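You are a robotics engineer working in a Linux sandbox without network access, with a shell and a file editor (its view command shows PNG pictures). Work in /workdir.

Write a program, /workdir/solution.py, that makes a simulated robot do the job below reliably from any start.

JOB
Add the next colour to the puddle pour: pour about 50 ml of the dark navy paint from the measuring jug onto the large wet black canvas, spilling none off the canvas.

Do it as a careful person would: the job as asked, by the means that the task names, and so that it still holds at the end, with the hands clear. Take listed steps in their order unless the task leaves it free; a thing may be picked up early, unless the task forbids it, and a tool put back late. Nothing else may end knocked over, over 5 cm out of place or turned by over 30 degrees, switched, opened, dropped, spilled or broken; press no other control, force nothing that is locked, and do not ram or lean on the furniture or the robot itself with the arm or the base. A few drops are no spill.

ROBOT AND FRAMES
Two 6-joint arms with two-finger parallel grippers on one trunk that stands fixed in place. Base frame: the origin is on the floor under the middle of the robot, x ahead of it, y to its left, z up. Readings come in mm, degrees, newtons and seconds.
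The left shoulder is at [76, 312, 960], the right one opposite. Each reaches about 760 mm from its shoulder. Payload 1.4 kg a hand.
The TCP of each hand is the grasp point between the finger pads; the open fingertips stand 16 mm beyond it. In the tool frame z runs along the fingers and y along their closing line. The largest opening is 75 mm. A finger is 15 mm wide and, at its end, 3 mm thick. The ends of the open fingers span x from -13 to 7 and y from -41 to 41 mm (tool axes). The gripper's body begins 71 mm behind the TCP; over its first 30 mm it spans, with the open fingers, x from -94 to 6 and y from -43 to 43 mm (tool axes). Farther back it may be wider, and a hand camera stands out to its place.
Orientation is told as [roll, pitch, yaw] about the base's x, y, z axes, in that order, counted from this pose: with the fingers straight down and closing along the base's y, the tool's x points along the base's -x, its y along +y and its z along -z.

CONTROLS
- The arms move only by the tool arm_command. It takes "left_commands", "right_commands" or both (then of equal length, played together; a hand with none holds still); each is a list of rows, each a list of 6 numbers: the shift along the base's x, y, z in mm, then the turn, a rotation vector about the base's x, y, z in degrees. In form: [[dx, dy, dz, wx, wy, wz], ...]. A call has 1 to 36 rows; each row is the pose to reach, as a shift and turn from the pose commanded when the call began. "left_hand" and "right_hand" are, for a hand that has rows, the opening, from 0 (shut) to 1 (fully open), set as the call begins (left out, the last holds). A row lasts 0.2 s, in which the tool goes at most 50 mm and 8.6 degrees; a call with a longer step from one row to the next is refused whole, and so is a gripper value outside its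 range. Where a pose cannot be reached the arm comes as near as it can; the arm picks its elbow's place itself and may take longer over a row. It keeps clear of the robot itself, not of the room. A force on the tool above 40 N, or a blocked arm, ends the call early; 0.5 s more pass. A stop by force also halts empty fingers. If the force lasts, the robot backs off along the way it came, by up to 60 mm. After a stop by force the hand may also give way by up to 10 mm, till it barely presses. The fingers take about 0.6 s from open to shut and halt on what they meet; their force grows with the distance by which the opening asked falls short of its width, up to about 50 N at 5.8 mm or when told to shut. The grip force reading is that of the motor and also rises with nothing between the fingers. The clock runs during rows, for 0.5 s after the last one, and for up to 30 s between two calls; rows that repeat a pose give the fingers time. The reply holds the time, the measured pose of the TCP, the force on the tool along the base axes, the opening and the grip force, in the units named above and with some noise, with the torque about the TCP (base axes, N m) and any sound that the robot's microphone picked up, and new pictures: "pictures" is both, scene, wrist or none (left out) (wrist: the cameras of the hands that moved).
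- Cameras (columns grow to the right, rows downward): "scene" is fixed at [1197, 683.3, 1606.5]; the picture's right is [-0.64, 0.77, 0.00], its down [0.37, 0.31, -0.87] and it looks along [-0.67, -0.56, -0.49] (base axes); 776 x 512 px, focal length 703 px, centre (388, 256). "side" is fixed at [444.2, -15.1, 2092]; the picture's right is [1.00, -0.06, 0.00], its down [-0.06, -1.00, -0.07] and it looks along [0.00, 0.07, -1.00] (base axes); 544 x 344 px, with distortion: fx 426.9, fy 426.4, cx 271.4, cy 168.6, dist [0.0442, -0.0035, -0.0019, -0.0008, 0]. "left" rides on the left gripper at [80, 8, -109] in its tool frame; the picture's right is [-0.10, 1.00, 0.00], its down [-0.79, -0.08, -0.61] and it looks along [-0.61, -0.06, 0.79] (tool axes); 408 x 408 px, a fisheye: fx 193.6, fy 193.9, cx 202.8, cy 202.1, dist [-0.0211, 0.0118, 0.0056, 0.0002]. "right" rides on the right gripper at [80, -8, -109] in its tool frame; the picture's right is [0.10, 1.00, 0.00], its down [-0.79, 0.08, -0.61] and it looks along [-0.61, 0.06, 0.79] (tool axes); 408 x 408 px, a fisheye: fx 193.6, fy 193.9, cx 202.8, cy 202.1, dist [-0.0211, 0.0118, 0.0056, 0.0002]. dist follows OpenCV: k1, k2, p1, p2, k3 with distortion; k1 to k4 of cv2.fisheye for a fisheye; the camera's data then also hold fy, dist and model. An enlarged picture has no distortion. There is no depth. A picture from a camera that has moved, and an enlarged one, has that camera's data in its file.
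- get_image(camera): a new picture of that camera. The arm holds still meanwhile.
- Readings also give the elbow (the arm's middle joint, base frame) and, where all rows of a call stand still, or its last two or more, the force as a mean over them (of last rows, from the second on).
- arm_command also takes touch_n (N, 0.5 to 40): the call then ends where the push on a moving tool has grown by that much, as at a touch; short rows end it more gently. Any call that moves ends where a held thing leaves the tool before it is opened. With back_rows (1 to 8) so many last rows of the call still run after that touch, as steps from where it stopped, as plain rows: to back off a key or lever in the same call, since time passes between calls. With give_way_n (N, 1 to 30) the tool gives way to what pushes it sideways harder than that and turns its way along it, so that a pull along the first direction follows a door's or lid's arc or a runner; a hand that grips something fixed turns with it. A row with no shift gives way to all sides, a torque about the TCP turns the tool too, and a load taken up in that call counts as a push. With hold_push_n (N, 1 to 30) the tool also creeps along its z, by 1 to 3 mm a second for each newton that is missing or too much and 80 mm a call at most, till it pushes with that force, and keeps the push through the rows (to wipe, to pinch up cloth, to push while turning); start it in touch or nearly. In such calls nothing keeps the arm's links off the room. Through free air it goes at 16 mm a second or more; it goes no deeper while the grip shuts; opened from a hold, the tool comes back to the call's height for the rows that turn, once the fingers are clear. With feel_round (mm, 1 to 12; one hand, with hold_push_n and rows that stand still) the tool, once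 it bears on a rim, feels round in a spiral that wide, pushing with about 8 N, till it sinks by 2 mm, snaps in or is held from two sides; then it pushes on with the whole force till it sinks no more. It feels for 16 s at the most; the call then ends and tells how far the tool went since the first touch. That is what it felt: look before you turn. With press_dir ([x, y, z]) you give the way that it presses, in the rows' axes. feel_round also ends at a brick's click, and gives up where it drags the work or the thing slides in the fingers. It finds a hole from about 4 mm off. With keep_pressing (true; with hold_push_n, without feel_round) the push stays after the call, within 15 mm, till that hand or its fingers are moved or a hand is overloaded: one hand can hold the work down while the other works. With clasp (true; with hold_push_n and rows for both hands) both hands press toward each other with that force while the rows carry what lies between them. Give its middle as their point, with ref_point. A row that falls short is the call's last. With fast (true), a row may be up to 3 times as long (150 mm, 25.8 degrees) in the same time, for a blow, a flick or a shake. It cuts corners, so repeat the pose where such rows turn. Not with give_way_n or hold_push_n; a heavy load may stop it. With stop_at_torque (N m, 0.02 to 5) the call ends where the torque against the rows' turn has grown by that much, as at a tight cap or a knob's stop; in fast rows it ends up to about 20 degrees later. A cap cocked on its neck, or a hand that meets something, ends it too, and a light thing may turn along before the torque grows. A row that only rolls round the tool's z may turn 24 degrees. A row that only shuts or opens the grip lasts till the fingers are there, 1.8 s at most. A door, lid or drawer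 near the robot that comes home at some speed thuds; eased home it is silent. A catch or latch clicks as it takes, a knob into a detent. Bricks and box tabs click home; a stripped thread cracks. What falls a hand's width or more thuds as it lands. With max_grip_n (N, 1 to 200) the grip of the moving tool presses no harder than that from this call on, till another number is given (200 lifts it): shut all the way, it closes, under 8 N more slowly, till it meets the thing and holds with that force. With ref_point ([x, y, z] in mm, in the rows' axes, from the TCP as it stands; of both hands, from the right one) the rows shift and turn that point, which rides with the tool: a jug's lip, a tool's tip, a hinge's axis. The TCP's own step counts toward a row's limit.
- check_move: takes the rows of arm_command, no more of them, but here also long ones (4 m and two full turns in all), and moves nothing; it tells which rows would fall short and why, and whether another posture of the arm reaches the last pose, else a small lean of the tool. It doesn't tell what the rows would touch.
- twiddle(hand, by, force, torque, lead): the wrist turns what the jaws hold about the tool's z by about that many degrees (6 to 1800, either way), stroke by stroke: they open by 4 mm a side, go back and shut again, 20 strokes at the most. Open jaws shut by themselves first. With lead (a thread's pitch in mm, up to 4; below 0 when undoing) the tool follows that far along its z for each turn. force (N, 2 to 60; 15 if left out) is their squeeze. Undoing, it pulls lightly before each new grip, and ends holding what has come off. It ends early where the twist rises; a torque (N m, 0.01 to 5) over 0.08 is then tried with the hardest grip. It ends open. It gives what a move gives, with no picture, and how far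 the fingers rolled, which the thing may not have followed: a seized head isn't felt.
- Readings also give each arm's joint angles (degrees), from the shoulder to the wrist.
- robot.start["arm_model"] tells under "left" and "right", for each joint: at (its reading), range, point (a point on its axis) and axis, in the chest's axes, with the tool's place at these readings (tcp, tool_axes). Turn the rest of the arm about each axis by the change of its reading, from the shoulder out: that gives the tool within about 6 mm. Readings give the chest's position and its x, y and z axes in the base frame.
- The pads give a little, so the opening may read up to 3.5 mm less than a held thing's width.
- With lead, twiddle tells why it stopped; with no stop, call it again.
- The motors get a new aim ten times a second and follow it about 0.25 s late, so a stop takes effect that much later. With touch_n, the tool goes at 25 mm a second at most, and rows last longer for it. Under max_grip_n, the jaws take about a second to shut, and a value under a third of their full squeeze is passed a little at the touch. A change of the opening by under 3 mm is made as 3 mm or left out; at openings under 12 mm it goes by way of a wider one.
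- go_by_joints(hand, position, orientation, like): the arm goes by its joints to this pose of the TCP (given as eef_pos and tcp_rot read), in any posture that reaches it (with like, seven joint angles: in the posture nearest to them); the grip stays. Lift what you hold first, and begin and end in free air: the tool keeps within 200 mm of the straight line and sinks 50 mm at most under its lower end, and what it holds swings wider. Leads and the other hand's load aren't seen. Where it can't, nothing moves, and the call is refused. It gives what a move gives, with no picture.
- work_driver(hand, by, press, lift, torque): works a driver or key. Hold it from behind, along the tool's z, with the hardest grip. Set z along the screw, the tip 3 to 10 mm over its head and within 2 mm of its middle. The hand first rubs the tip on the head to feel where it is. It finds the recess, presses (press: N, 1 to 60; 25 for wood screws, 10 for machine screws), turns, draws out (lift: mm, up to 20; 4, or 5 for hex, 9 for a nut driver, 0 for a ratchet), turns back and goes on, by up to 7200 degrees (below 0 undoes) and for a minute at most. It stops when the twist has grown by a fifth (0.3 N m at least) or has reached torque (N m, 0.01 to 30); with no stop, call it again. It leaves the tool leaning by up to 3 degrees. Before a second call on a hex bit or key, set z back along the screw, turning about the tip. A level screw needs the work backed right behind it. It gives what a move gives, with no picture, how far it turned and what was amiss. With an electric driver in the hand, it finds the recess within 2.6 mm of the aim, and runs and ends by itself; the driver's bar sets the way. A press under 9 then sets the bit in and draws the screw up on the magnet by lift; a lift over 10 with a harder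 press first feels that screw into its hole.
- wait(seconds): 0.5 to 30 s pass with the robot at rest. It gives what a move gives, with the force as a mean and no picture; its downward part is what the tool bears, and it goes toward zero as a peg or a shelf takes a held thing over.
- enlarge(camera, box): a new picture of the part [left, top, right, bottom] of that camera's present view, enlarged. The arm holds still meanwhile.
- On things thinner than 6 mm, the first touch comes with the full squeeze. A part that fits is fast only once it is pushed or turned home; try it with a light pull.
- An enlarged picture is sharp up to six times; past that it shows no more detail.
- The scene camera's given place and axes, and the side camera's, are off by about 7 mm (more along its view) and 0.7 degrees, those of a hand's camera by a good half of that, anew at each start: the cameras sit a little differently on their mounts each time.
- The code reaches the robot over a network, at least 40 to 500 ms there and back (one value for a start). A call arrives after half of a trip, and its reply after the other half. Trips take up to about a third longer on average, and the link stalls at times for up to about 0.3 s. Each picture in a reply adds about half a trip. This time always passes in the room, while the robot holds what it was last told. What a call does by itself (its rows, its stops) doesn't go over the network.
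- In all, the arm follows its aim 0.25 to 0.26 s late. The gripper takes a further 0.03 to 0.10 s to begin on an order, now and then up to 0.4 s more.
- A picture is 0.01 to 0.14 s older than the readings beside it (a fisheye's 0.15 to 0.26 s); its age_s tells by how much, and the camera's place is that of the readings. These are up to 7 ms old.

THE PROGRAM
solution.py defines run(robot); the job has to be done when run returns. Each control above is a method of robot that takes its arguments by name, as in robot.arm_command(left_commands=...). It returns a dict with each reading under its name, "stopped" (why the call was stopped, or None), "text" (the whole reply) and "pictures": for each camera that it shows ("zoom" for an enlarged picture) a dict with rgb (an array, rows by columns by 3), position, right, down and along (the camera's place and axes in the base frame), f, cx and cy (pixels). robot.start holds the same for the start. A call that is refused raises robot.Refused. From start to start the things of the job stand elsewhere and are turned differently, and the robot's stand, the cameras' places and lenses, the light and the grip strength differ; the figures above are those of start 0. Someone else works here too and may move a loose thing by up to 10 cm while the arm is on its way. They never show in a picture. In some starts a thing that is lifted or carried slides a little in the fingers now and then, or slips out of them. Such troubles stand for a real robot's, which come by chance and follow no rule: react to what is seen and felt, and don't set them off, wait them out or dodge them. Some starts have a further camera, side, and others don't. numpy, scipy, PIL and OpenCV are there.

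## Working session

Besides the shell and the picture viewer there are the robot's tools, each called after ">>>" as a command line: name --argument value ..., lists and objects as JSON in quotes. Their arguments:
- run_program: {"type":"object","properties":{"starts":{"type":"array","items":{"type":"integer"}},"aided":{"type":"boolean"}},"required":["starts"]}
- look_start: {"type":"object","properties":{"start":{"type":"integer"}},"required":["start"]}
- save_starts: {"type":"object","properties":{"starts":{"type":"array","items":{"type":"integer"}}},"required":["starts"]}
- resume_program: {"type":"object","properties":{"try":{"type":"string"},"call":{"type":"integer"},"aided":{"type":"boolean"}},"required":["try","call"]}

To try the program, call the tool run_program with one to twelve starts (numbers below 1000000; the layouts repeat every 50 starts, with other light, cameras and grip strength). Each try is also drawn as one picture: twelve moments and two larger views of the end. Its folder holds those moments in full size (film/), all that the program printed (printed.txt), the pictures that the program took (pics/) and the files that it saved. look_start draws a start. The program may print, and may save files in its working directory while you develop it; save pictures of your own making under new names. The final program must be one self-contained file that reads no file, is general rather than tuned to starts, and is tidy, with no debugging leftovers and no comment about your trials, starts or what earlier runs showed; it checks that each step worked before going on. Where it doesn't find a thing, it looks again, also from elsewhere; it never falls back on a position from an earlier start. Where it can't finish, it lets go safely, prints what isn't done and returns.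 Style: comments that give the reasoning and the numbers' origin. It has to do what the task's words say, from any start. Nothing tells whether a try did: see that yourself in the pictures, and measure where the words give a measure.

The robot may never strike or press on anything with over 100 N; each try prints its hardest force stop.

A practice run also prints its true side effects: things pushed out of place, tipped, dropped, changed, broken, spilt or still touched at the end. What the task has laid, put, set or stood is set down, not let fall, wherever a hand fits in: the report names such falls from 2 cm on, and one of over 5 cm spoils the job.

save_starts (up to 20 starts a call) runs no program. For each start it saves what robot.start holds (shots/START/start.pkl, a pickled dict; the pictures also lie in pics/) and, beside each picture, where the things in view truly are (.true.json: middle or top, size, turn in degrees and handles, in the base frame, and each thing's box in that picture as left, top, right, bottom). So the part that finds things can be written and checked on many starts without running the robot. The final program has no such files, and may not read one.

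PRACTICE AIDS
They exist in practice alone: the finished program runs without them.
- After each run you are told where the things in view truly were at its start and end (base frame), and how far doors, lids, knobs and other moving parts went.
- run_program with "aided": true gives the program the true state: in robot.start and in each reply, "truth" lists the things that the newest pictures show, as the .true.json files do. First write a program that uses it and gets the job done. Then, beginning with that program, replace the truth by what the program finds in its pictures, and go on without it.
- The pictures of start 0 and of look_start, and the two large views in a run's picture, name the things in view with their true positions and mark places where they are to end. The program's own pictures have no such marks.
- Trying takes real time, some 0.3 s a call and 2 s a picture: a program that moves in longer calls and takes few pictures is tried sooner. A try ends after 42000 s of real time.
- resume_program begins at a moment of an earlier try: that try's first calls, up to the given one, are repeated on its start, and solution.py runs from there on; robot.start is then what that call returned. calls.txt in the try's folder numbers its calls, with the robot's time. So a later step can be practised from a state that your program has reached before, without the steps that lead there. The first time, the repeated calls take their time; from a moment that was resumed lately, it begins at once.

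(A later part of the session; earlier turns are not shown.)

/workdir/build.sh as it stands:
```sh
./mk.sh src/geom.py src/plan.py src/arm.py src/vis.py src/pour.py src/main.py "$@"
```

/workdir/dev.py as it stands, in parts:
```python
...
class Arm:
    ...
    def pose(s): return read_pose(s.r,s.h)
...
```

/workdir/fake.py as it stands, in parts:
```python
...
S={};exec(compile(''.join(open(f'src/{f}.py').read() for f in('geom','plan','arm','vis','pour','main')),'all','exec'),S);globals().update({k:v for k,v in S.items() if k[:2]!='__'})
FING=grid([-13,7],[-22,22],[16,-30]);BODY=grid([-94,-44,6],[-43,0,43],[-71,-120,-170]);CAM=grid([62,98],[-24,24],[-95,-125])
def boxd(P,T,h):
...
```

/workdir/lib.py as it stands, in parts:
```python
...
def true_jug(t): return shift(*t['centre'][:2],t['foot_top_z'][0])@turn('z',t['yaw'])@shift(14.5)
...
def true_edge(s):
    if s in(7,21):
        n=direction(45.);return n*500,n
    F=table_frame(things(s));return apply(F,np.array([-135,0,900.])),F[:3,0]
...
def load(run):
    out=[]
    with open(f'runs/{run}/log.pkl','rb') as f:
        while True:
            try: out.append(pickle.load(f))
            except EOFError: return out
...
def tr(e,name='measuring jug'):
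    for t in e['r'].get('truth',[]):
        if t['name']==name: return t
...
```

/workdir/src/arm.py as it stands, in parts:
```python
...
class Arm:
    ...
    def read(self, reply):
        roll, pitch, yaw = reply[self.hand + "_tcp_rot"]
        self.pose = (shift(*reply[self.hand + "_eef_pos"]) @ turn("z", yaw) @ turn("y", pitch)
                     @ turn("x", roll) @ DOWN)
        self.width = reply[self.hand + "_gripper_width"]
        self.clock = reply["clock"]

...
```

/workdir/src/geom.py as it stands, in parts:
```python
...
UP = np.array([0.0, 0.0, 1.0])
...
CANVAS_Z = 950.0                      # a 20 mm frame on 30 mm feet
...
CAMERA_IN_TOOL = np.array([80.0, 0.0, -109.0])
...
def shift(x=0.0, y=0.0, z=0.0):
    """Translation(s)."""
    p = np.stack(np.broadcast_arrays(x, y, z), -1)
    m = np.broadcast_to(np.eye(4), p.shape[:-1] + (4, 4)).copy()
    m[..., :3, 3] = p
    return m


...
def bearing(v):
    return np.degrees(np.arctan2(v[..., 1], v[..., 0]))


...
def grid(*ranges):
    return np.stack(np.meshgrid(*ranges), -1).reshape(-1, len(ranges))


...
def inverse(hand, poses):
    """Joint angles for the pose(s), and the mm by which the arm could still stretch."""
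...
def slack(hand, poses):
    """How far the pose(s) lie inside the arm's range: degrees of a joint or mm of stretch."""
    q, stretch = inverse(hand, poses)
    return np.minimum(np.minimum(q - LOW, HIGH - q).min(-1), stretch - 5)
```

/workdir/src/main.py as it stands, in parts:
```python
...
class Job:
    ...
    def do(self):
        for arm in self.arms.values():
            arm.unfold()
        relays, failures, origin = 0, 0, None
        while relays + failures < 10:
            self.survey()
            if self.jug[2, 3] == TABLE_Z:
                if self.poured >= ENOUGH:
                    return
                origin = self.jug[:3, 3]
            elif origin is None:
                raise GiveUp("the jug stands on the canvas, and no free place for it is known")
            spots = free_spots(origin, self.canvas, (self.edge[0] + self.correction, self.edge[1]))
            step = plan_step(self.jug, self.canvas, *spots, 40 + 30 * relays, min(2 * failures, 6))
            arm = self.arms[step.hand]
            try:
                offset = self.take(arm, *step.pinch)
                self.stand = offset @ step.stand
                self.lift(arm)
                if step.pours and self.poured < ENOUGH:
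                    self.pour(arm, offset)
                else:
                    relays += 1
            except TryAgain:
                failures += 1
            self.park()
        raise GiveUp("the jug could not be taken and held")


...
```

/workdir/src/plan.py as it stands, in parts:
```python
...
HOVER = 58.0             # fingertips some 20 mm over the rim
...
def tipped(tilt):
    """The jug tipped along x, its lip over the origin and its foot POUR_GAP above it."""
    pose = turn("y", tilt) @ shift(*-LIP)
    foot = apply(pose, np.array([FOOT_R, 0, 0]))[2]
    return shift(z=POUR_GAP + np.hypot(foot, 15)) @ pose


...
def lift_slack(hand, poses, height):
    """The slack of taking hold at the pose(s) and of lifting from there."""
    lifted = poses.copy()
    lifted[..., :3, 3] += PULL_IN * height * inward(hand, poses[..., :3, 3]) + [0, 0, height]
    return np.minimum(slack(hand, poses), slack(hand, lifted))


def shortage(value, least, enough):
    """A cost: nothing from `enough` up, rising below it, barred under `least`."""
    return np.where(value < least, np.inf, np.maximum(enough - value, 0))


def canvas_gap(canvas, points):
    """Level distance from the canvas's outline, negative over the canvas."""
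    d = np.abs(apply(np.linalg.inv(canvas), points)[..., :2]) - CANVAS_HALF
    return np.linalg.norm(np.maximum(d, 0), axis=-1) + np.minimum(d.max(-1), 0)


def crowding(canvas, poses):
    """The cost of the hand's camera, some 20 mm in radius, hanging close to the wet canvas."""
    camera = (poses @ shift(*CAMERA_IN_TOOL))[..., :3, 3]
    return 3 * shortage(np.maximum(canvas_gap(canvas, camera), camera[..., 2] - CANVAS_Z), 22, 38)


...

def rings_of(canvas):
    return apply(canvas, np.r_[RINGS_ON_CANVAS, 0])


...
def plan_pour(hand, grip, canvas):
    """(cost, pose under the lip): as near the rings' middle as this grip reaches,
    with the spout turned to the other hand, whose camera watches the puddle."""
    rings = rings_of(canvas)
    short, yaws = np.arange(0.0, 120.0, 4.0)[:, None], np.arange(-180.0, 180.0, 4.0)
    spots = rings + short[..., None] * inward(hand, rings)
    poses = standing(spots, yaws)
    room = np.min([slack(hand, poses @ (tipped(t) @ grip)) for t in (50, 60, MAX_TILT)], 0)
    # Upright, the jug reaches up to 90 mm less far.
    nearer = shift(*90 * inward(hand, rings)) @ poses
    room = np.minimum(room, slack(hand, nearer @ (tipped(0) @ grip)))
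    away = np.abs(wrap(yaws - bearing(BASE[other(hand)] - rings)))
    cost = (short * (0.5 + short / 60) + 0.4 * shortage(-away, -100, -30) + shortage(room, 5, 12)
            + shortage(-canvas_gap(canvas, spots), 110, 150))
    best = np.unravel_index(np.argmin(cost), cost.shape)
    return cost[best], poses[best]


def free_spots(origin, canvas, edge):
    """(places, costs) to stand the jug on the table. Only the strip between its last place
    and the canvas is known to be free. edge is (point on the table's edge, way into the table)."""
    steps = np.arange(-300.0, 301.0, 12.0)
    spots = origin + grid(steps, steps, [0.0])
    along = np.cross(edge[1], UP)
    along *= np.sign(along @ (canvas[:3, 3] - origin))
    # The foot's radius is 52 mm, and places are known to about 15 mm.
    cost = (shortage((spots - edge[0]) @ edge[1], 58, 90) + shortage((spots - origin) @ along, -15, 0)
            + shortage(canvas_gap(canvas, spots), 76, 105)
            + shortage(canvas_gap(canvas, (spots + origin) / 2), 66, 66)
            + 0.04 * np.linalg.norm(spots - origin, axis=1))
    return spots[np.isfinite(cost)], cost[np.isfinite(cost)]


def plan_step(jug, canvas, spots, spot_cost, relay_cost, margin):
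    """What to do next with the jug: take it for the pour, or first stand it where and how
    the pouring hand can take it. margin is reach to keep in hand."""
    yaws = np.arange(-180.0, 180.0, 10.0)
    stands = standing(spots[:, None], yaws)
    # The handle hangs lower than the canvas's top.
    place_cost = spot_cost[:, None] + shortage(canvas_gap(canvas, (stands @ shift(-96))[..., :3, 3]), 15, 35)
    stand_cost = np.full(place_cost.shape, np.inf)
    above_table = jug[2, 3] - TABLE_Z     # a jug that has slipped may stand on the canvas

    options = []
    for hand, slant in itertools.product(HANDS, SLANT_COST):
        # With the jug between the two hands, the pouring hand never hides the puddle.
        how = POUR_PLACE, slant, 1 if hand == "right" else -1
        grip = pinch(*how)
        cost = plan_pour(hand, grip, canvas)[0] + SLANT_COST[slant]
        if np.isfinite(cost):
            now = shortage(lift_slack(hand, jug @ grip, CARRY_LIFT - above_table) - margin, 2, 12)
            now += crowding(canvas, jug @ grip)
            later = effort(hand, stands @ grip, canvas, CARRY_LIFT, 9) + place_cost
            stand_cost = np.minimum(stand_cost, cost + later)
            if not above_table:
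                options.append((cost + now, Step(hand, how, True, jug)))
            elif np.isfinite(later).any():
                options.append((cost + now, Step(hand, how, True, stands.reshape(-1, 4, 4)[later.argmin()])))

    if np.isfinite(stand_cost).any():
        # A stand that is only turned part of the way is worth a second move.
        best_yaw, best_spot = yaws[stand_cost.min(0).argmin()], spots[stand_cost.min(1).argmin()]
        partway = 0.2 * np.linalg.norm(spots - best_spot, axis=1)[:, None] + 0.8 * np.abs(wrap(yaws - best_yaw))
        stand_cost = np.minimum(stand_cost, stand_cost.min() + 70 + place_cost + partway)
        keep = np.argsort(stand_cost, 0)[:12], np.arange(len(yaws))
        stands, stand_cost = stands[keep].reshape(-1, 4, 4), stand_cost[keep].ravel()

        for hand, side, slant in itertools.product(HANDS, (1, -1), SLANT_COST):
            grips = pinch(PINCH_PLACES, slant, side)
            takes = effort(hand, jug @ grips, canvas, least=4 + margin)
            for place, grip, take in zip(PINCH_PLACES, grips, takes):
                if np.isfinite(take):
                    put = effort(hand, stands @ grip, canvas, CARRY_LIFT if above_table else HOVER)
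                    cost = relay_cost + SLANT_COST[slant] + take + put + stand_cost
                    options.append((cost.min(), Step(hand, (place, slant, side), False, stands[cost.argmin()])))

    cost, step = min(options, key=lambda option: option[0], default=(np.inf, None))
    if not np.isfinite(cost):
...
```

View /workdir/v/a.png

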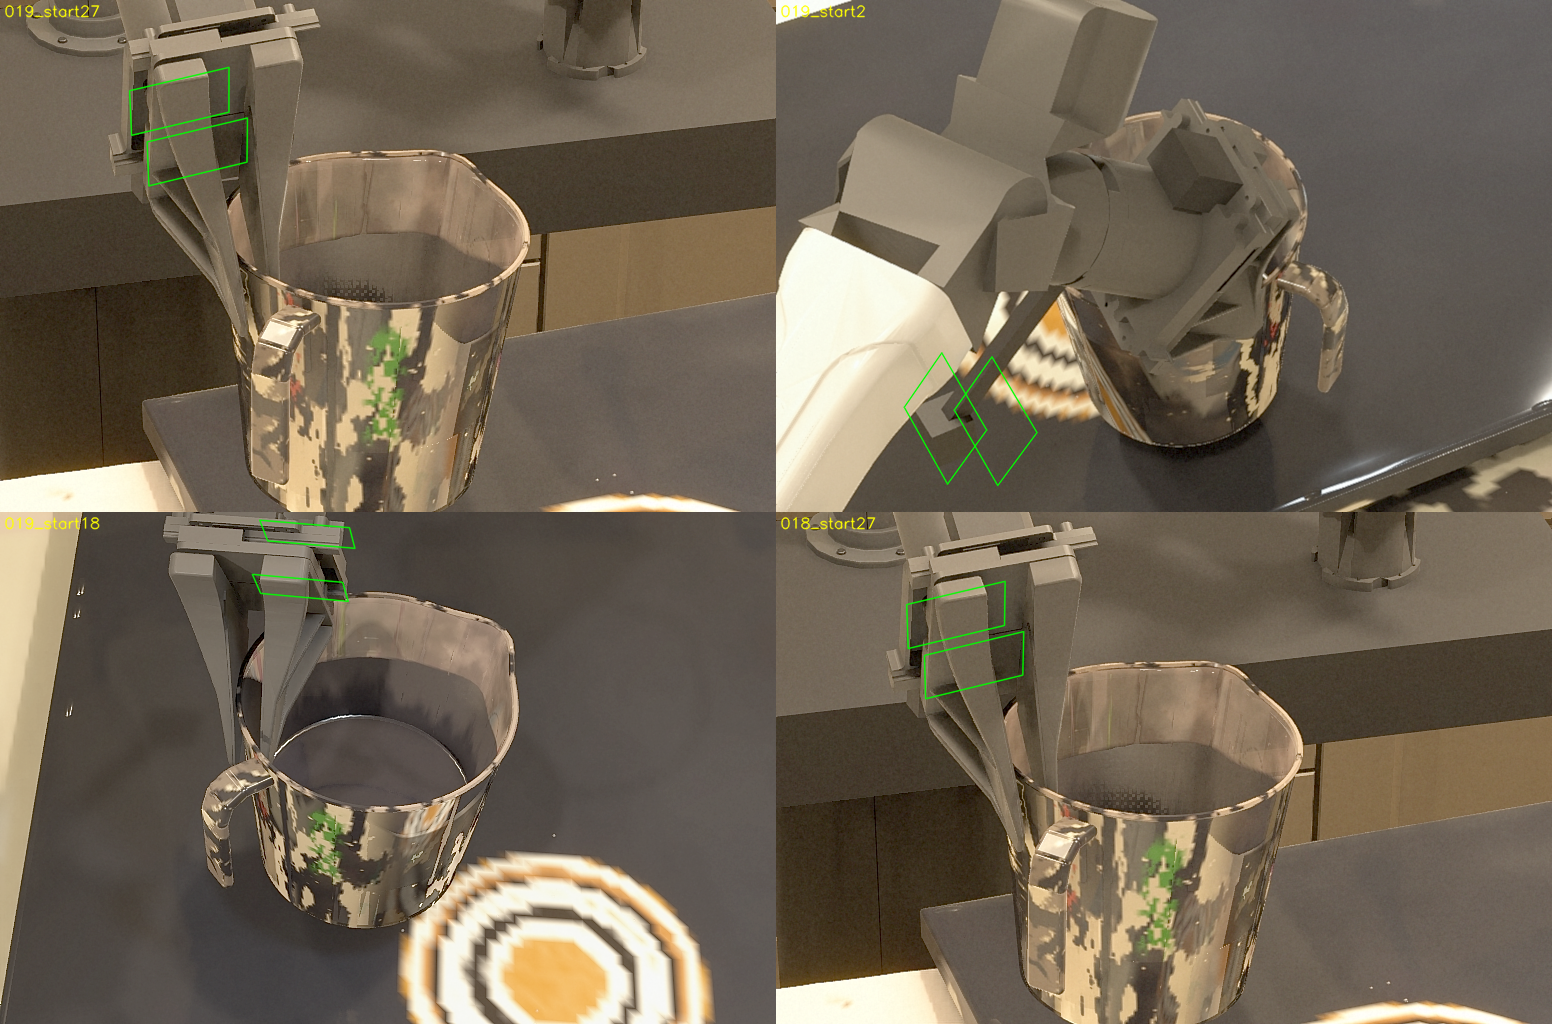

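```bash
cd /workdir && python - <<'E'
s=open('src/plan.py').read()
a=s.index('def crowding');c=s.index('def rings_of');s=s[:a]+s[c:]
a=s.index('def free_spots');b=s.index('def plan_step')
s=s[:a]+'''class Room:
    """The table round the jug. Only the strip between the jug's last place and the canvas
    is known to be free. edge is (point on the table's edge, direction into the table)."""

    def __init__(self, origin, canvas, edge):
        self.origin, self.canvas, self.into = origin, canvas, edge[1]
        self.along = np.cross(self.into, UP)
        self.along *= np.sign(self.along @ (canvas[:3, 3] - origin))
        steps = np.arange(-300.0, 301.0, 12.0)
        spots = origin + grid(steps, steps, [0.0])
        # Places to stand the jug: its foot's radius is 52 mm, and places are known to about 15 mm.
        cost = (shortage((spots - edge[0]) @ self.into, 62, 90) + shortage((spots - origin) @ self.along, -15, 0)
                + shortage(canvas_gap(canvas, spots), 76, 105)
                + shortage(canvas_gap(canvas, (spots + origin) / 2), 66, 66)
                + 0.04 * np.linalg.norm(spots - origin, axis=1))
        self.spots, self.spot_cost = spots[np.isfinite(cost)], cost[np.isfinite(cost)]

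    def crowding(self, poses):
        """The cost of the hand's camera hanging close to the wet canvas, and of the
        wrist standing out beside the jug, where bottles taller than it are kept."""
        camera = (poses @ shift(*CAMERA_IN_TOOL))[..., :3, 3]
        wrist = (poses @ shift(-44, 0, -140))[..., :3, 3] - self.origin
        return (3 * shortage(np.maximum(canvas_gap(self.canvas, camera), camera[..., 2] - CANVAS_Z), 16, 32)
                + 1.5 * np.minimum(wrist @ self.into + 85, -wrist @ self.along - 70).clip(0))

    def effort(self, hand, poses, lift=HOVER, least=4):
        """The cost of taking hold at the pose(s): crowded, near full stretch, or with the wrist bent aside."""
        return (self.crowding(poses) + shortage(lift_slack(hand, poses, lift), least, least + 14)
                + 0.2 * np.abs(inverse(hand, poses)[0][..., 4]))


'''+s[b:]
s=s.replace("def plan_step(jug, canvas, spots, spot_cost, relay_cost, margin):","def plan_step(jug, room, relay_cost, margin):")
s=s.replace("""    yaws = np.arange(-180.0, 180.0, 10.0)
    stands =""","""    canvas, spots, yaws = room.canvas, room.spots, np.arange(-180.0, 180.0, 10.0)
    stands =""").replace("place_cost = spot_cost[","place_cost = room.spot_cost[")
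s=s.replace("now += crowding(canvas, jug","now += room.crowding(jug")
s=s.replace("= effort(hand, stands @ grip, canvas,","= room.effort(hand, stands @ grip,").replace("= effort(hand, jug @ grips, canvas,","= room.effort(hand, jug @ grips,")
s=s.replace("""    room = np.min([slack(hand, poses @ (tipped(t)""","""    spare = np.min([slack(hand, poses @ (tipped(t)""").replace("room = np.minimum(room, slack(hand, nearer","spare = np.minimum(spare, slack(hand, nearer").replace("shortage(room, 5, 12)","shortage(spare, 5, 12)")
open('src/plan.py','w').write(s)
s=open('src/main.py').read()
s=s.replace("spots = free_spots(origin,","room = Room(origin,").replace("plan_step(self.jug, self.canvas, *spots,","plan_step(self.jug, room,")
open('src/main.py','w').write(s)
s=open('fake.py').read()
s=s.replace("grid([62,98],[-24,24],[-95,-125])","grid([70,90],[-16,16],[-102,-122])")
open('fake.py','w').write(s)
E
(python fake.py 2 > /tmp/f1.txt 2>&1 &  python fake.py 3 > /tmp/f2.txt 2>&1; wait); cat /tmp/f1.txt /tmp/f2.txt; ./build.sh src/devlog.py
```

```text
3 picks 2 land 70 edge 152 {} Poured about 47 ml; 
29 picks 3 land 67 edge 80 {} Poured about 42 ml; 
37 picks 2 land 68 edge 89 {} Poured about 43 ml; 
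38 picks 2 land 72 edge 127 {} Poured about 45 ml; 
42 picks 2 land 52 edge 83 {'canv': (-4, ['park', 'put', 'hold'])} Poured about 41 ml; 
48 picks 3 land 3 edge 83 {'canv': (-2, ['park', 'put', 'hold'])} Poured about 46 ml; 
mean picks, land, time [  2.1  21.4 168.6] max [  3.   71.7 224.6]
27 picks 2 land 3 edge 67 {'canv': (-1, ['park', 'put', 'hold'])} Poured about 45 ml; 
37 picks 2 land 68 edge 100 {} Poured about 41 ml; 
38 picks 2 land 71 edge 132 {} Poured about 47 ml; 
41 picks 1 land 24 edge 185 {'canv': (-5, ['do', 'unfold', 'line'])} Poured about 47 ml; 
48 picks 3 land 10 edge 76 {'canv': (0, ['park', 'put', 'hold'])} Poured about 43 ml; 
mean picks, land, time [  2.1  19.3 171.3] max [  3.   71.1 242.5]
```

>>> run_program --starts '[3,0,7,8,29,37,38,42,48,35,33,1]' --aided true

```text
start 3: the program crashed; ended at 27 s after 13 calls; force stops 0; side effects: none; picture: runs/020_start3/film.png
truly, at the start (base frame, mm): measuring jug middle [590.0, -112.0, 962.0], turned -39.0 degrees; large wet canvas middle [773.0, 253.0, 925.0], turned 1.0 degrees; kitchen scale middle [525.0, -450.0, 909.0], turned 92.0 degrees; kitchen scale tare button middle [609.0, -392.0, 919.0], slid to -0.0 (shut 0.0, open 2.0); white paint cup middle [542.0, 596.0, 948.0], turned 90.0 degrees; water spray bottle middle [700.0, -385.0, 1012.0], turned 165.0 degrees; pouring medium jug middle [485.0, -675.0, 1007.0], turned 90.0 degrees
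truly, at the end (base frame, mm): measuring jug middle [590.0, -112.0, 962.0], turned -39.0 degrees; large wet canvas middle [773.0, 253.0, 925.0], turned 1.0 degrees; kitchen scale middle [525.0, -450.0, 909.0], turned 92.0 degrees; kitchen scale tare button middle [609.0, -392.0, 919.0], slid to -0.0 (shut 0.0, open 2.0); pouring medium jug middle [485.0, -675.0, 1007.0], turned 90.0 degrees; pouring medium pump middle [508.0, -675.0, 1145.0], slid to -0.0 (shut 0.0, open 22.0); white paint cup middle [542.0, 596.0, 948.0], turned 90.0 degrees
truly, parts that move: kitchen scale tare button slides from 0 (shut) to 2 (open) mm: -0 at the start, -0 to -0 on the way, -0 at the end; pouring medium pump slides from 0 (shut) to 22 (open) mm: -0 at the start, -0 to -0 on the way, -0 at the end; water spray bottle trigger turns from 0 (shut) to 20 (open) degrees: -0 at the start, -0 to -0 on the way, -0 at the end
Traceback (most recent call last):
  File "solution.py", line 1151, in run
    _spy = Spy(robot); _run(_spy)
                       ~~~~^^^^^^
  File "solution.py", line 1075, in run
    job.do()
    ~~~~~~^^
  File "solution.py", line 1056, in do
    step = plan_step(self.jug, room, 40 + 30 * relays, min(2 * failures, 6))
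  File "solution.py", line 1115, in g
    t = _tm.process_time(); r = f(*a, **k); _spy.note(fn=name, out=r, cpu=_tm.process_time() - t); return r
                                            ~~~~~~~~~^^^^^^^^^^^^^^^^^^^^^^^^^^^^^^^^^^^^^^^^^^^^
  File "solution.py", line 1099, in note
    _pk.dump(dict(name='note', **kw), s._f); s._f.flush()
    ~~~~~~~~^^^^^^^^^^^^^^^^^^^^^^^^^^^^^^^
_pickle.PicklingError: Can't pickle <class '<run_path>.Step'>: import of module '<run_path>' failed

start 0: the program crashed; ended at 29 s after 13 calls; force stops 0; side effects: none; picture: runs/020_start0/film.png
truly, at the start (base frame, mm): measuring jug middle [507.0, -144.0, 962.0], turned 2.0 degrees; large wet canvas middle [599.0, 198.0, 909.0], turned -3.0 degrees; kitchen scale middle [475.0, -450.0, 909.0], turned 92.0 degrees; kitchen scale tare button middle [559.0, -392.0, 919.0], slid to -0.0 (shut 0.0, open 2.0); white paint cup middle [492.0, 596.0, 948.0], turned 90.0 degrees; water spray bottle middle [650.0, -385.0, 1012.0], turned 165.0 degrees; magenta paint cup middle [609.0, 616.0, 947.0], turned 90.0 degrees
truly, at the end (base frame, mm): measuring jug middle [507.0, -144.0, 962.0], turned 2.0 degrees; large wet canvas middle [599.0, 198.0, 909.0], turned -3.0 degrees; kitchen scale middle [475.0, -450.0, 909.0], turned 92.0 degrees; kitchen scale tare button middle [559.0, -392.0, 919.0], slid to -0.0 (shut 0.0, open 2.0); pouring medium pump middle [458.0, -675.0, 1145.0], slid to -0.0 (shut 0.0, open 22.0); pouring medium jug middle [435.0, -675.0, 1007.0], turned 90.0 degrees; white paint cup middle [492.0, 596.0, 948.0], turned 90.0 degrees
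truly, parts that move: kitchen scale tare button slides from 0 (shut) to 2 (open) mm: -0 at the start, -0 to -0 on the way, -0 at the end; water spray bottle trigger turns from 0 (shut) to 20 (open) degrees: -0 at the start, -0 to -0 on the way, -0 at the end; pouring medium pump slides from 0 (shut) to 22 (open) mm: -0 at the start, -0 to -0 on the way, -0 at the end
Traceback (most recent call last):
  File "solution.py", line 1151, in run
    _spy = Spy(robot); _run(_spy)
                       ~~~~^^^^^^
  File "solution.py", line 1075, in run
    job.do()
    ~~~~~~^^
  File "solution.py", line 1056, in do
    step = plan_step(self.jug, room, 40 + 30 * relays, min(2 * failures, 6))
  File "solution.py", line 1115, in g
    t = _tm.process_time(); r = f(*a, **k); _spy.note(fn=name, out=r, cpu=_tm.process_time() - t); return r
                                            ~~~~~~~~~^^^^^^^^^^^^^^^^^^^^^^^^^^^^^^^^^^^^^^^^^^^^
  File "solution.py", line 1099, in note
    _pk.dump(dict(name='note', **kw), s._f); s._f.flush()
    ~~~~~~~~^^^^^^^^^^^^^^^^^^^^^^^^^^^^^^^
_pickle.PicklingError: Can't pickle <class '<run_path>.Step'>: import of module '<run_path>' failed

start 7: the program crashed; ended at 33 s after 13 calls; force stops 0; side effects: none; picture: runs/020_start7/film.png
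truly, at the start (base frame, mm): measuring jug middle [618.0, 327.0, 962.0], turned 52.0 degrees; large wet canvas middle [410.0, 725.0, 925.0], turned 37.0 degrees
truly, at the end (base frame, mm): measuring jug middle [618.0, 327.0, 962.0], turned 52.0 degrees; large wet canvas middle [410.0, 725.0, 925.0], turned 37.0 degrees
truly, parts that move: water spray bottle trigger turns from 0 (shut) to 20 (open) degrees: -0 at the start, -0 to -0 on the way, -0 at the end; kitchen scale tare button slides from 0 (shut) to 2 (open) mm: -0 at the start, -0 to -0 on the way, -0 at the end
Traceback (most recent call last):
  File "solution.py", line 1151, in run
    _spy = Spy(robot); _run(_spy)
                       ~~~~^^^^^^
  File "solution.py", line 1075, in run
    job.do()
    ~~~~~~^^
  File "solution.py", line 1056, in do
    step = plan_step(self.jug, room, 40 + 30 * relays, min(2 * failures, 6))
  File "solution.py", line 1115, in g
    t = _tm.process_time(); r = f(*a, **k); _spy.note(fn=name, out=r, cpu=_tm.process_time() - t); return r
                                            ~~~~~~~~~^^^^^^^^^^^^^^^^^^^^^^^^^^^^^^^^^^^^^^^^^^^^
  File "solution.py", line 1099, in note
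    _pk.dump(dict(name='note', **kw), s._f); s._f.flush()
    ~~~~~~~~^^^^^^^^^^^^^^^^^^^^^^^^^^^^^^^
_pickle.PicklingError: Can't pickle <class '<run_path>.Step'>: import of module '<run_path>' failed

start 8: the program crashed; ended at 28 s after 13 calls; force stops 0; side effects: none; picture: runs/020_start8/film.png
truly, at the start (base frame, mm): measuring jug middle [519.0, -197.0, 962.0], turned -8.0 degrees; large wet canvas middle [765.0, 209.0, 925.0], turned 9.0 degrees; kitchen scale middle [575.0, -450.0, 909.0], turned 92.0 degrees; kitchen scale tare button middle [659.0, -392.0, 919.0], slid to -0.0 (shut 0.0, open 2.0); white paint cup middle [592.0, 596.0, 948.0], turned 90.0 degrees
truly, at the end (base frame, mm): measuring jug middle [519.0, -197.0, 962.0], turned -8.0 degrees; large wet canvas middle [765.0, 209.0, 925.0], turned 9.0 degrees; kitchen scale middle [575.0, -450.0, 909.0], turned 92.0 degrees
truly, parts that move: kitchen scale tare button slides from 0 (shut) to 2 (open) mm: -0 at the start, -0 to -0 on the way, -0 at the end; water spray bottle trigger turns from 0 (shut) to 20 (open) degrees: -0 at the start, -0 to -0 on the way, -0 at the end
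Traceback (most recent call last):
  File "solution.py", line 1151, in run
    _spy = Spy(robot); _run(_spy)
                       ~~~~^^^^^^
  File "solution.py", line 1075, in run
    job.do()
    ~~~~~~^^
  File "solution.py", line 1056, in do
    step = plan_step(self.jug, room, 40 + 30 * relays, min(2 * failures, 6))
  File "solution.py", line 1115, in g
    t = _tm.process_time(); r = f(*a, **k); _spy.note(fn=name, out=r, cpu=_tm.process_time() - t); return r
                                            ~~~~~~~~~^^^^^^^^^^^^^^^^^^^^^^^^^^^^^^^^^^^^^^^^^^^^
  File "solution.py", line 1099, in note
    _pk.dump(dict(name='note', **kw), s._f); s._f.flush()
    ~~~~~~~~^^^^^^^^^^^^^^^^^^^^^^^^^^^^^^^
_pickle.PicklingError: Can't pickle <class '<run_path>.Step'>: import of module '<run_path>' failed

start 29: the program crashed; ended at 28 s after 13 calls; force stops 0; side effects: none; picture: runs/020_start29/film.png
truly, at the start (base frame, mm): measuring jug middle [545.0, -270.0, 962.0], turned 24.0 degrees; large wet canvas middle [764.0, 174.0, 925.0], turned 9.0 degrees; kitchen scale middle [525.0, -500.0, 909.0], turned 92.0 degrees; kitchen scale tare button middle [609.0, -442.0, 919.0], slid to -0.0 (shut 0.0, open 2.0); white paint cup middle [542.0, 546.0, 948.0], turned 90.0 degrees; water spray bottle middle [700.0, -435.0, 1012.0], turned 165.0 degrees; magenta paint cup middle [659.0, 566.0, 947.0], turned 90.0 degrees
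truly, at the end (base frame, mm): measuring jug middle [545.0, -270.0, 962.0], turned 24.0 degrees; large wet canvas middle [764.0, 174.0, 925.0], turned 9.0 degrees; kitchen scale middle [525.0, -500.0, 909.0], turned 92.0 degrees; white paint cup middle [542.0, 546.0, 948.0], turned 90.0 degrees
truly, parts that move: kitchen scale tare button slides from 0 (shut) to 2 (open) mm: -0 at the start, -0 to -0 on the way, -0 at the end; water spray bottle trigger turns from 0 (shut) to 20 (open) degrees: -0 at the start, -0 to -0 on the way, -0 at the end
Traceback (most recent call last):
  File "solution.py", line 1151, in run
    _spy = Spy(robot); _run(_spy)
                       ~~~~^^^^^^
  File "solution.py", line 1075, in run
    job.do()
    ~~~~~~^^
  File "solution.py", line 1056, in do
    step = plan_step(self.jug, room, 40 + 30 * relays, min(2 * failures, 6))
  File "solution.py", line 1115, in g
    t = _tm.process_time(); r = f(*a, **k); _spy.note(fn=name, out=r, cpu=_tm.process_time() - t); return r
                                            ~~~~~~~~~^^^^^^^^^^^^^^^^^^^^^^^^^^^^^^^^^^^^^^^^^^^^
  File "solution.py", line 1099, in note
    _pk.dump(dict(name='note', **kw), s._f); s._f.flush()
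    ~~~~~~~~^^^^^^^^^^^^^^^^^^^^^^^^^^^^^^^
_pickle.PicklingError: Can't pickle <class '<run_path>.Step'>: import of module '<run_path>' failed

start 37: the program crashed; ended at 30 s after 13 calls; force stops 0; side effects: none; picture: runs/020_start37/film.png
truly, at the start (base frame, mm): measuring jug middle [465.0, -246.0, 962.0], turned -112.0 degrees; large wet canvas middle [751.0, 303.0, 925.0], turned 0.0 degrees; kitchen scale middle [475.0, -450.0, 909.0], turned 92.0 degrees; kitchen scale tare button middle [559.0, -392.0, 919.0], slid to -0.0 (shut 0.0, open 2.0); pouring medium jug middle [435.0, -675.0, 1007.0], turned 90.0 degrees; water spray bottle middle [650.0, -385.0, 1012.0], turned 165.0 degrees; white paint cup middle [492.0, 596.0, 948.0], turned 90.0 degrees; water spray bottle trigger middle [680.0, -393.0, 1080.0], turned to -0.0 degrees (shut 0.0, open 20.0)
truly, at the end (base frame, mm): measuring jug middle [465.0, -246.0, 962.0], turned -112.0 degrees; large wet canvas middle [751.0, 303.0, 925.0], turned 0.0 degrees; kitchen scale middle [475.0, -450.0, 909.0], turned 92.0 degrees; pouring medium pump middle [458.0, -675.0, 1145.0], slid to -0.0 (shut 0.0, open 22.0); white paint cup middle [492.0, 596.0, 948.0], turned 90.0 degrees; kitchen scale tare button middle [559.0, -392.0, 919.0], slid to -0.0 (shut 0.0, open 2.0); pouring medium jug middle [435.0, -675.0, 1007.0], turned 90.0 degrees
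truly, parts that move: kitchen scale tare button slides from 0 (shut) to 2 (open) mm: -0 at the start, -0 to -0 on the way, -0 at the end; water spray bottle trigger turns from 0 (shut) to 20 (open) degrees: -0 at the start, -0 to -0 on the way, -0 at the end; pouring medium pump slides from 0 (shut) to 22 (open) mm: -0 at the start, -0 to -0 on the way, -0 at the end
Traceback (most recent call last):
  File "solution.py", line 1151, in run
    _spy = Spy(robot); _run(_spy)
                       ~~~~^^^^^^
  File "solution.py", line 1075, in run
    job.do()
    ~~~~~~^^
  File "solution.py", line 1056, in do
    step = plan_step(self.jug, room, 40 + 30 * relays, min(2 * failures, 6))
  File "solution.py", line 1115, in g
    t = _tm.process_time(); r = f(*a, **k); _spy.note(fn=name, out=r, cpu=_tm.process_time() - t); return r
                                            ~~~~~~~~~^^^^^^^^^^^^^^^^^^^^^^^^^^^^^^^^^^^^^^^^^^^^
  File "solution.py", line 1099, in note
    _pk.dump(dict(name='note', **kw), s._f); s._f.flush()
    ~~~~~~~~^^^^^^^^^^^^^^^^^^^^^^^^^^^^^^^
_pickle.PicklingError: Can't pickle <class '<run_path>.Step'>: import of module '<run_path>' failed

start 38: the program crashed; ended at 29 s after 13 calls; force stops 0; side effects: none; picture: runs/020_start38/film.png
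truly, at the start (base frame, mm): measuring jug middle [597.0, -277.0, 962.0], turned -169.0 degrees; large wet canvas middle [664.0, 154.0, 925.0], turned 90.0 degrees; kitchen scale middle [575.0, -500.0, 909.0], turned 92.0 degrees; white paint cup middle [592.0, 546.0, 948.0], turned 90.0 degrees; kitchen scale tare button middle [659.0, -442.0, 919.0], slid to -0.0 (shut 0.0, open 2.0)
truly, at the end (base frame, mm): measuring jug middle [597.0, -277.0, 962.0], turned -169.0 degrees; large wet canvas middle [664.0, 154.0, 925.0], turned 90.0 degrees; kitchen scale middle [575.0, -500.0, 909.0], turned 92.0 degrees
truly, parts that move: kitchen scale tare button slides from 0 (shut) to 2 (open) mm: -0 at the start, -0 to -0 on the way, -0 at the end; water spray bottle trigger turns from 0 (shut) to 20 (open) degrees: -0 at the start, -0 to -0 on the way, -0 at the end
Traceback (most recent call last):
  File "solution.py", line 1151, in run
    _spy = Spy(robot); _run(_spy)
                       ~~~~^^^^^^
  File "solution.py", line 1075, in run
    job.do()
    ~~~~~~^^
  File "solution.py", line 1056, in do
    step = plan_step(self.jug, room, 40 + 30 * relays, min(2 * failures, 6))
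  File "solution.py", line 1115, in g
    t = _tm.process_time(); r = f(*a, **k); _spy.note(fn=name, out=r, cpu=_tm.process_time() - t); return r
                                            ~~~~~~~~~^^^^^^^^^^^^^^^^^^^^^^^^^^^^^^^^^^^^^^^^^^^^
  File "solution.py", line 1099, in note
    _pk.dump(dict(name='note', **kw), s._f); s._f.flush()
    ~~~~~~~~^^^^^^^^^^^^^^^^^^^^^^^^^^^^^^^
_pickle.PicklingError: Can't pickle <class '<run_path>.Step'>: import of module '<run_path>' failed

start 42: the program crashed; ended at 34 s after 13 calls; force stops 0; side effects: none; picture: runs/020_start42/film.png
truly, at the start (base frame, mm): measuring jug middle [529.0, -155.0, 962.0], turned 7.0 degrees; large wet canvas middle [760.0, 273.0, 925.0], turned -3.0 degrees; kitchen scale middle [475.0, -450.0, 909.0], turned 92.0 degrees; kitchen scale tare button middle [559.0, -392.0, 919.0], slid to -0.0 (shut 0.0, open 2.0); water spray bottle middle [650.0, -385.0, 1012.0], turned 165.0 degrees; white paint cup middle [492.0, 596.0, 948.0], turned 90.0 degrees
truly, at the end (base frame, mm): measuring jug middle [529.0, -155.0, 962.0], turned 7.0 degrees; large wet canvas middle [760.0, 273.0, 925.0], turned -3.0 degrees; kitchen scale middle [475.0, -450.0, 909.0], turned 92.0 degrees; kitchen scale tare button middle [559.0, -392.0, 919.0], slid to -0.0 (shut 0.0, open 2.0); pouring medium pump middle [458.0, -675.0, 1145.0], slid to -0.0 (shut 0.0, open 22.0); pouring medium jug middle [435.0, -675.0, 1007.0], turned 90.0 degrees; white paint cup middle [492.0, 596.0, 948.0], turned 90.0 degrees
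truly, parts that move: kitchen scale tare button slides from 0 (shut) to 2 (open) mm: -0 at the start, -0 to -0 on the way, -0 at the end; water spray bottle trigger turns from 0 (shut) to 20 (open) degrees: -0 at the start, -0 to -0 on the way, -0 at the end; pouring medium pump slides from 0 (shut) to 22 (open) mm: -0 at the start, -0 to -0 on the way, -0 at the end
Traceback (most recent call last):
  File "solution.py", line 1151, in run
    _spy = Spy(robot); _run(_spy)
                       ~~~~^^^^^^
  File "solution.py", line 1075, in run
    job.do()
    ~~~~~~^^
  File "solution.py", line 1056, in do
    step = plan_step(self.jug, room, 40 + 30 * relays, min(2 * failures, 6))
  File "solution.py", line 1115, in g
    t = _tm.process_time(); r = f(*a, **k); _spy.note(fn=name, out=r, cpu=_tm.process_time() - t); return r
                                            ~~~~~~~~~^^^^^^^^^^^^^^^^^^^^^^^^^^^^^^^^^^^^^^^^^^^^
  File "solution.py", line 1099, in note
    _pk.dump(dict(name='note', **kw), s._f); s._f.flush()
    ~~~~~~~~^^^^^^^^^^^^^^^^^^^^^^^^^^^^^^^
_pickle.PicklingError: Can't pickle <class '<run_path>.Step'>: import of module '<run_path>' failed

start 48: the program crashed; ended at 28 s after 13 calls; force stops 0; side effects: none; picture: runs/020_start48/film.png
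truly, at the start (base frame, mm): measuring jug middle [628.0, -242.0, 962.0], turned -36.0 degrees; large wet canvas middle [702.0, 169.0, 925.0], turned 5.0 degrees; kitchen scale middle [575.0, -500.0, 909.0], turned 92.0 degrees; kitchen scale tare button middle [659.0, -442.0, 919.0], slid to -0.0 (shut 0.0, open 2.0); white paint cup middle [592.0, 546.0, 948.0], turned 90.0 degrees; water spray bottle middle [750.0, -435.0, 1012.0], turned 165.0 degrees
truly, at the end (base frame, mm): measuring jug middle [628.0, -242.0, 962.0], turned -36.0 degrees; large wet canvas middle [702.0, 169.0, 925.0], turned 5.0 degrees; kitchen scale middle [575.0, -500.0, 909.0], turned 92.0 degrees
truly, parts that move: kitchen scale tare button slides from 0 (shut) to 2 (open) mm: -0 at the start, -0 to -0 on the way, -0 at the end; water spray bottle trigger turns from 0 (shut) to 20 (open) degrees: -0 at the start, -0 to -0 on the way, -0 at the end
Traceback (most recent call last):
  File "solution.py", line 1151, in run
    _spy = Spy(robot); _run(_spy)
                       ~~~~^^^^^^
  File "solution.py", line 1075, in run
    job.do()
    ~~~~~~^^
  File "solution.py", line 1056, in do
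    step = plan_step(self.jug, room, 40 + 30 * relays, min(2 * failures, 6))
  File "solution.py", line 1115, in g
    t = _tm.process_time(); r = f(*a, **k); _spy.note(fn=name, out=r, cpu=_tm.process_time() - t); return r
                                            ~~~~~~~~~^^^^^^^^^^^^^^^^^^^^^^^^^^^^^^^^^^^^^^^^^^^^
  File "solution.py", line 1099, in note
    _pk.dump(dict(name='note', **kw), s._f); s._f.flush()
    ~~~~~~~~^^^^^^^^^^^^^^^^^^^^^^^^^^^^^^^
_pickle.PicklingError: Can't pickle <class '<run_path>.Step'>: import of module '<run_path>' failed

start 35: the program crashed; ended at 29 s after 13 calls; force stops 0; side effects: none; picture: runs/020_start35/film.png
truly, at the start (base frame, mm): measuring jug middle [605.0, -214.0, 962.0], turned -22.0 degrees; large wet canvas middle [723.0, 222.0, 925.0], turned -175.0 degrees; kitchen scale middle [475.0, -450.0, 909.0], turned 92.0 degrees; kitchen scale tare button middle [559.0, -392.0, 919.0], slid to -0.0 (shut 0.0, open 2.0); water spray bottle middle [650.0, -385.0, 1012.0], turned 165.0 degrees; white paint cup middle [492.0, 596.0, 948.0], turned 90.0 degrees
truly, at the end (base frame, mm): measuring jug middle [605.0, -214.0, 962.0], turned -22.0 degrees; large wet canvas middle [723.0, 222.0, 925.0], turned -175.0 degrees; kitchen scale middle [475.0, -450.0, 909.0], turned 92.0 degrees; kitchen scale tare button middle [559.0, -392.0, 919.0], slid to -0.0 (shut 0.0, open 2.0); pouring medium pump middle [458.0, -675.0, 1145.0], slid to -0.0 (shut 0.0, open 22.0); white paint cup middle [492.0, 596.0, 948.0], turned 90.0 degrees; pouring medium jug middle [435.0, -675.0, 1007.0], turned 90.0 degrees
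truly, parts that move: kitchen scale tare button slides from 0 (shut) to 2 (open) mm: -0 at the start, -0 to -0 on the way, -0 at the end; water spray bottle trigger turns from 0 (shut) to 20 (open) degrees: -0 at the start, -0 to -0 on the way, -0 at the end; pouring medium pump slides from 0 (shut) to 22 (open) mm: -0 at the start, -0 to -0 on the way, -0 at the end; spinner plate turns from 0 (shut) to 360 (open) degrees: -0 at the start, -0 to -0 on the way, -0 at the end
Traceback (most recent call last):
  File "solution.py", line 1151, in run
    _spy = Spy(robot); _run(_spy)
                       ~~~~^^^^^^
  File "solution.py", line 1075, in run
    job.do()
    ~~~~~~^^
  File "solution.py", line 1056, in do
    step = plan_step(self.jug, room, 40 + 30 * relays, min(2 * failures, 6))
  File "solution.py", line 1115, in g
    t = _tm.process_time(); r = f(*a, **k); _spy.note(fn=name, out=r, cpu=_tm.process_time() - t); return r
                                            ~~~~~~~~~^^^^^^^^^^^^^^^^^^^^^^^^^^^^^^^^^^^^^^^^^^^^
  File "solution.py", line 1099, in note
    _pk.dump(dict(name='note', **kw), s._f); s._f.flush()
    ~~~~~~~~^^^^^^^^^^^^^^^^^^^^^^^^^^^^^^^
_pickle.PicklingError: Can't pickle <class '<run_path>.Step'>: import of module '<run_path>' failed

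start 33: the program crashed; ended at 26 s after 13 calls; force stops 0; side effects: none; picture: runs/020_start33/film.png
truly, at the start (base frame, mm): measuring jug middle [612.0, -215.0, 962.0], turned -27.0 degrees; large wet canvas middle [690.0, 303.0, 908.0], turned -180.0 degrees; kitchen scale middle [575.0, -450.0, 909.0], turned 92.0 degrees; kitchen scale tare button middle [659.0, -392.0, 919.0], slid to -0.0 (shut 0.0, open 2.0); water spray bottle middle [750.0, -385.0, 1012.0], turned 165.0 degrees; white paint cup middle [592.0, 596.0, 948.0], turned 90.0 degrees; pouring medium jug middle [535.0, -675.0, 1007.0], turned 90.0 degrees; water spray bottle trigger middle [780.0, -393.0, 1080.0], turned to -0.0 degrees (shut 0.0, open 20.0)
truly, at the end (base frame, mm): measuring jug middle [612.0, -215.0, 962.0], turned -27.0 degrees; large wet canvas middle [690.0, 303.0, 908.0], turned -180.0 degrees; kitchen scale middle [575.0, -450.0, 909.0], turned 92.0 degrees
truly, parts that move: kitchen scale tare button slides from 0 (shut) to 2 (open) mm: -0 at the start, -0 to -0 on the way, -0 at the end; water spray bottle trigger turns from 0 (shut) to 20 (open) degrees: -0 at the start, -0 to -0 on the way, -0 at the end; pouring medium pump slides from 0 (shut) to 22 (open) mm: -0 at the start, -0 to -0 on the way, -0 at the end
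Traceback (most recent call last):
  File "solution.py", line 1151, in run
    _spy = Spy(robot); _run(_spy)
                       ~~~~^^^^^^
  File "solution.py", line 1075, in run
    job.do()
    ~~~~~~^^
  File "solution.py", line 1056, in do
    step = plan_step(self.jug, room, 40 + 30 * relays, min(2 * failures, 6))
  File "solution.py", line 1115, in g
    t = _tm.process_time(); r = f(*a, **k); _spy.note(fn=name, out=r, cpu=_tm.process_time() - t); return r
                                            ~~~~~~~~~^^^^^^^^^^^^^^^^^^^^^^^^^^^^^^^^^^^^^^^^^^^^
  File "solution.py", line 1099, in note
    _pk.dump(dict(name='note', **kw), s._f); s._f.flush()
    ~~~~~~~~^^^^^^^^^^^^^^^^^^^^^^^^^^^^^^^
_pickle.PicklingError: Can't pickle <class '<run_path>.Step'>: import of module '<run_path>' failed

start 1: the program crashed; ended at 27 s after 13 calls; force stops 0; side effects: none; picture: runs/020_start1/film.png
truly, at the start (base frame, mm): measuring jug middle [526.0, -253.0, 962.0], turned 111.0 degrees; large wet canvas middle [752.0, 136.0, 925.0], turned 178.0 degrees; kitchen scale middle [525.0, -500.0, 909.0], turned 92.0 degrees; kitchen scale tare button middle [609.0, -442.0, 919.0], slid to -0.0 (shut 0.0, open 2.0); white paint cup middle [542.0, 546.0, 948.0], turned 90.0 degrees; water spray bottle middle [700.0, -435.0, 1012.0], turned 165.0 degrees; magenta paint cup middle [659.0, 566.0, 947.0], turned 90.0 degrees
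truly, at the end (base frame, mm): measuring jug middle [526.0, -253.0, 962.0], turned 111.0 degrees; large wet canvas middle [752.0, 136.0, 925.0], turned 178.0 degrees; kitchen scale middle [525.0, -500.0, 909.0], turned 92.0 degrees; white paint cup middle [542.0, 546.0, 948.0], turned 90.0 degrees
truly, parts that move: kitchen scale tare button slides from 0 (shut) to 2 (open) mm: -0 at the start, -0 to -0 on the way, -0 at the end; water spray bottle trigger turns from 0 (shut) to 20 (open) degrees: -0 at the start, -0 to -0 on the way, -0 at the end
Traceback (most recent call last):
  File "solution.py", line 1151, in run
    _spy = Spy(robot); _run(_spy)
                       ~~~~^^^^^^
  File "solution.py", line 1075, in run
    job.do()
    ~~~~~~^^
  File "solution.py", line 1056, in do
    step = plan_step(self.jug, room, 40 + 30 * relays, min(2 * failures, 6))
  File "solution.py", line 1115, in g
    t = _tm.process_time(); r = f(*a, **k); _spy.note(fn=name, out=r, cpu=_tm.process_time() - t); return r
                                            ~~~~~~~~~^^^^^^^^^^^^^^^^^^^^^^^^^^^^^^^^^^^^^^^^^^^^
  File "solution.py", line 1099, in note
    _pk.dump(dict(name='note', **kw), s._f); s._f.flush()
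    ~~~~~~~~^^^^^^^^^^^^^^^^^^^^^^^^^^^^^^^
_pickle.PicklingError: Can't pickle <class '<run_path>.Step'>: import of module '<run_path>' failed
```

```bash
cd /workdir && sed -i "s/_spy.note(fn=name, out=r, /_spy.note(fn=name, out=tuple(r), /" src/devlog.py && ./build.sh src/devlog.py; python - <<'E'
from lib import *
for r in sorted(glob.glob('runs/020*')):
    s=int(r.split('start')[1]);L=load(r[5:]);e=true_edge(s);J=true_jug(tr(L[0]))[:3,3]
    for x in L:
        if x.get('fn')=='find_edge': sc,(p,n)=x['out'];print(s,'%.2f'%sc,'ang %.0f'%(bearing(n)-bearing(e[1])),'d %.0f'%((J-p)@n-(J-e[0])@e[1]),end=' | ')
E
```

```text
0 0.31 ang 0 d 21 | 1 0.33 ang 1 d -7 | 29 0.30 ang 1 d 2 | 3 0.42 ang 0 d 7 | 33 0.35 ang -2 d 5 | 35 0.68 ang 0 d 12 | 37 0.65 ang 0 d -0 | 38 0.27 ang 0 d 9 | 42 0.42 ang 0 d -1 | 48 0.24 ang 0 d 8 | 7 0.56 ang 0 d 75 | 8 0.28 ang 0 d 28 | 
```

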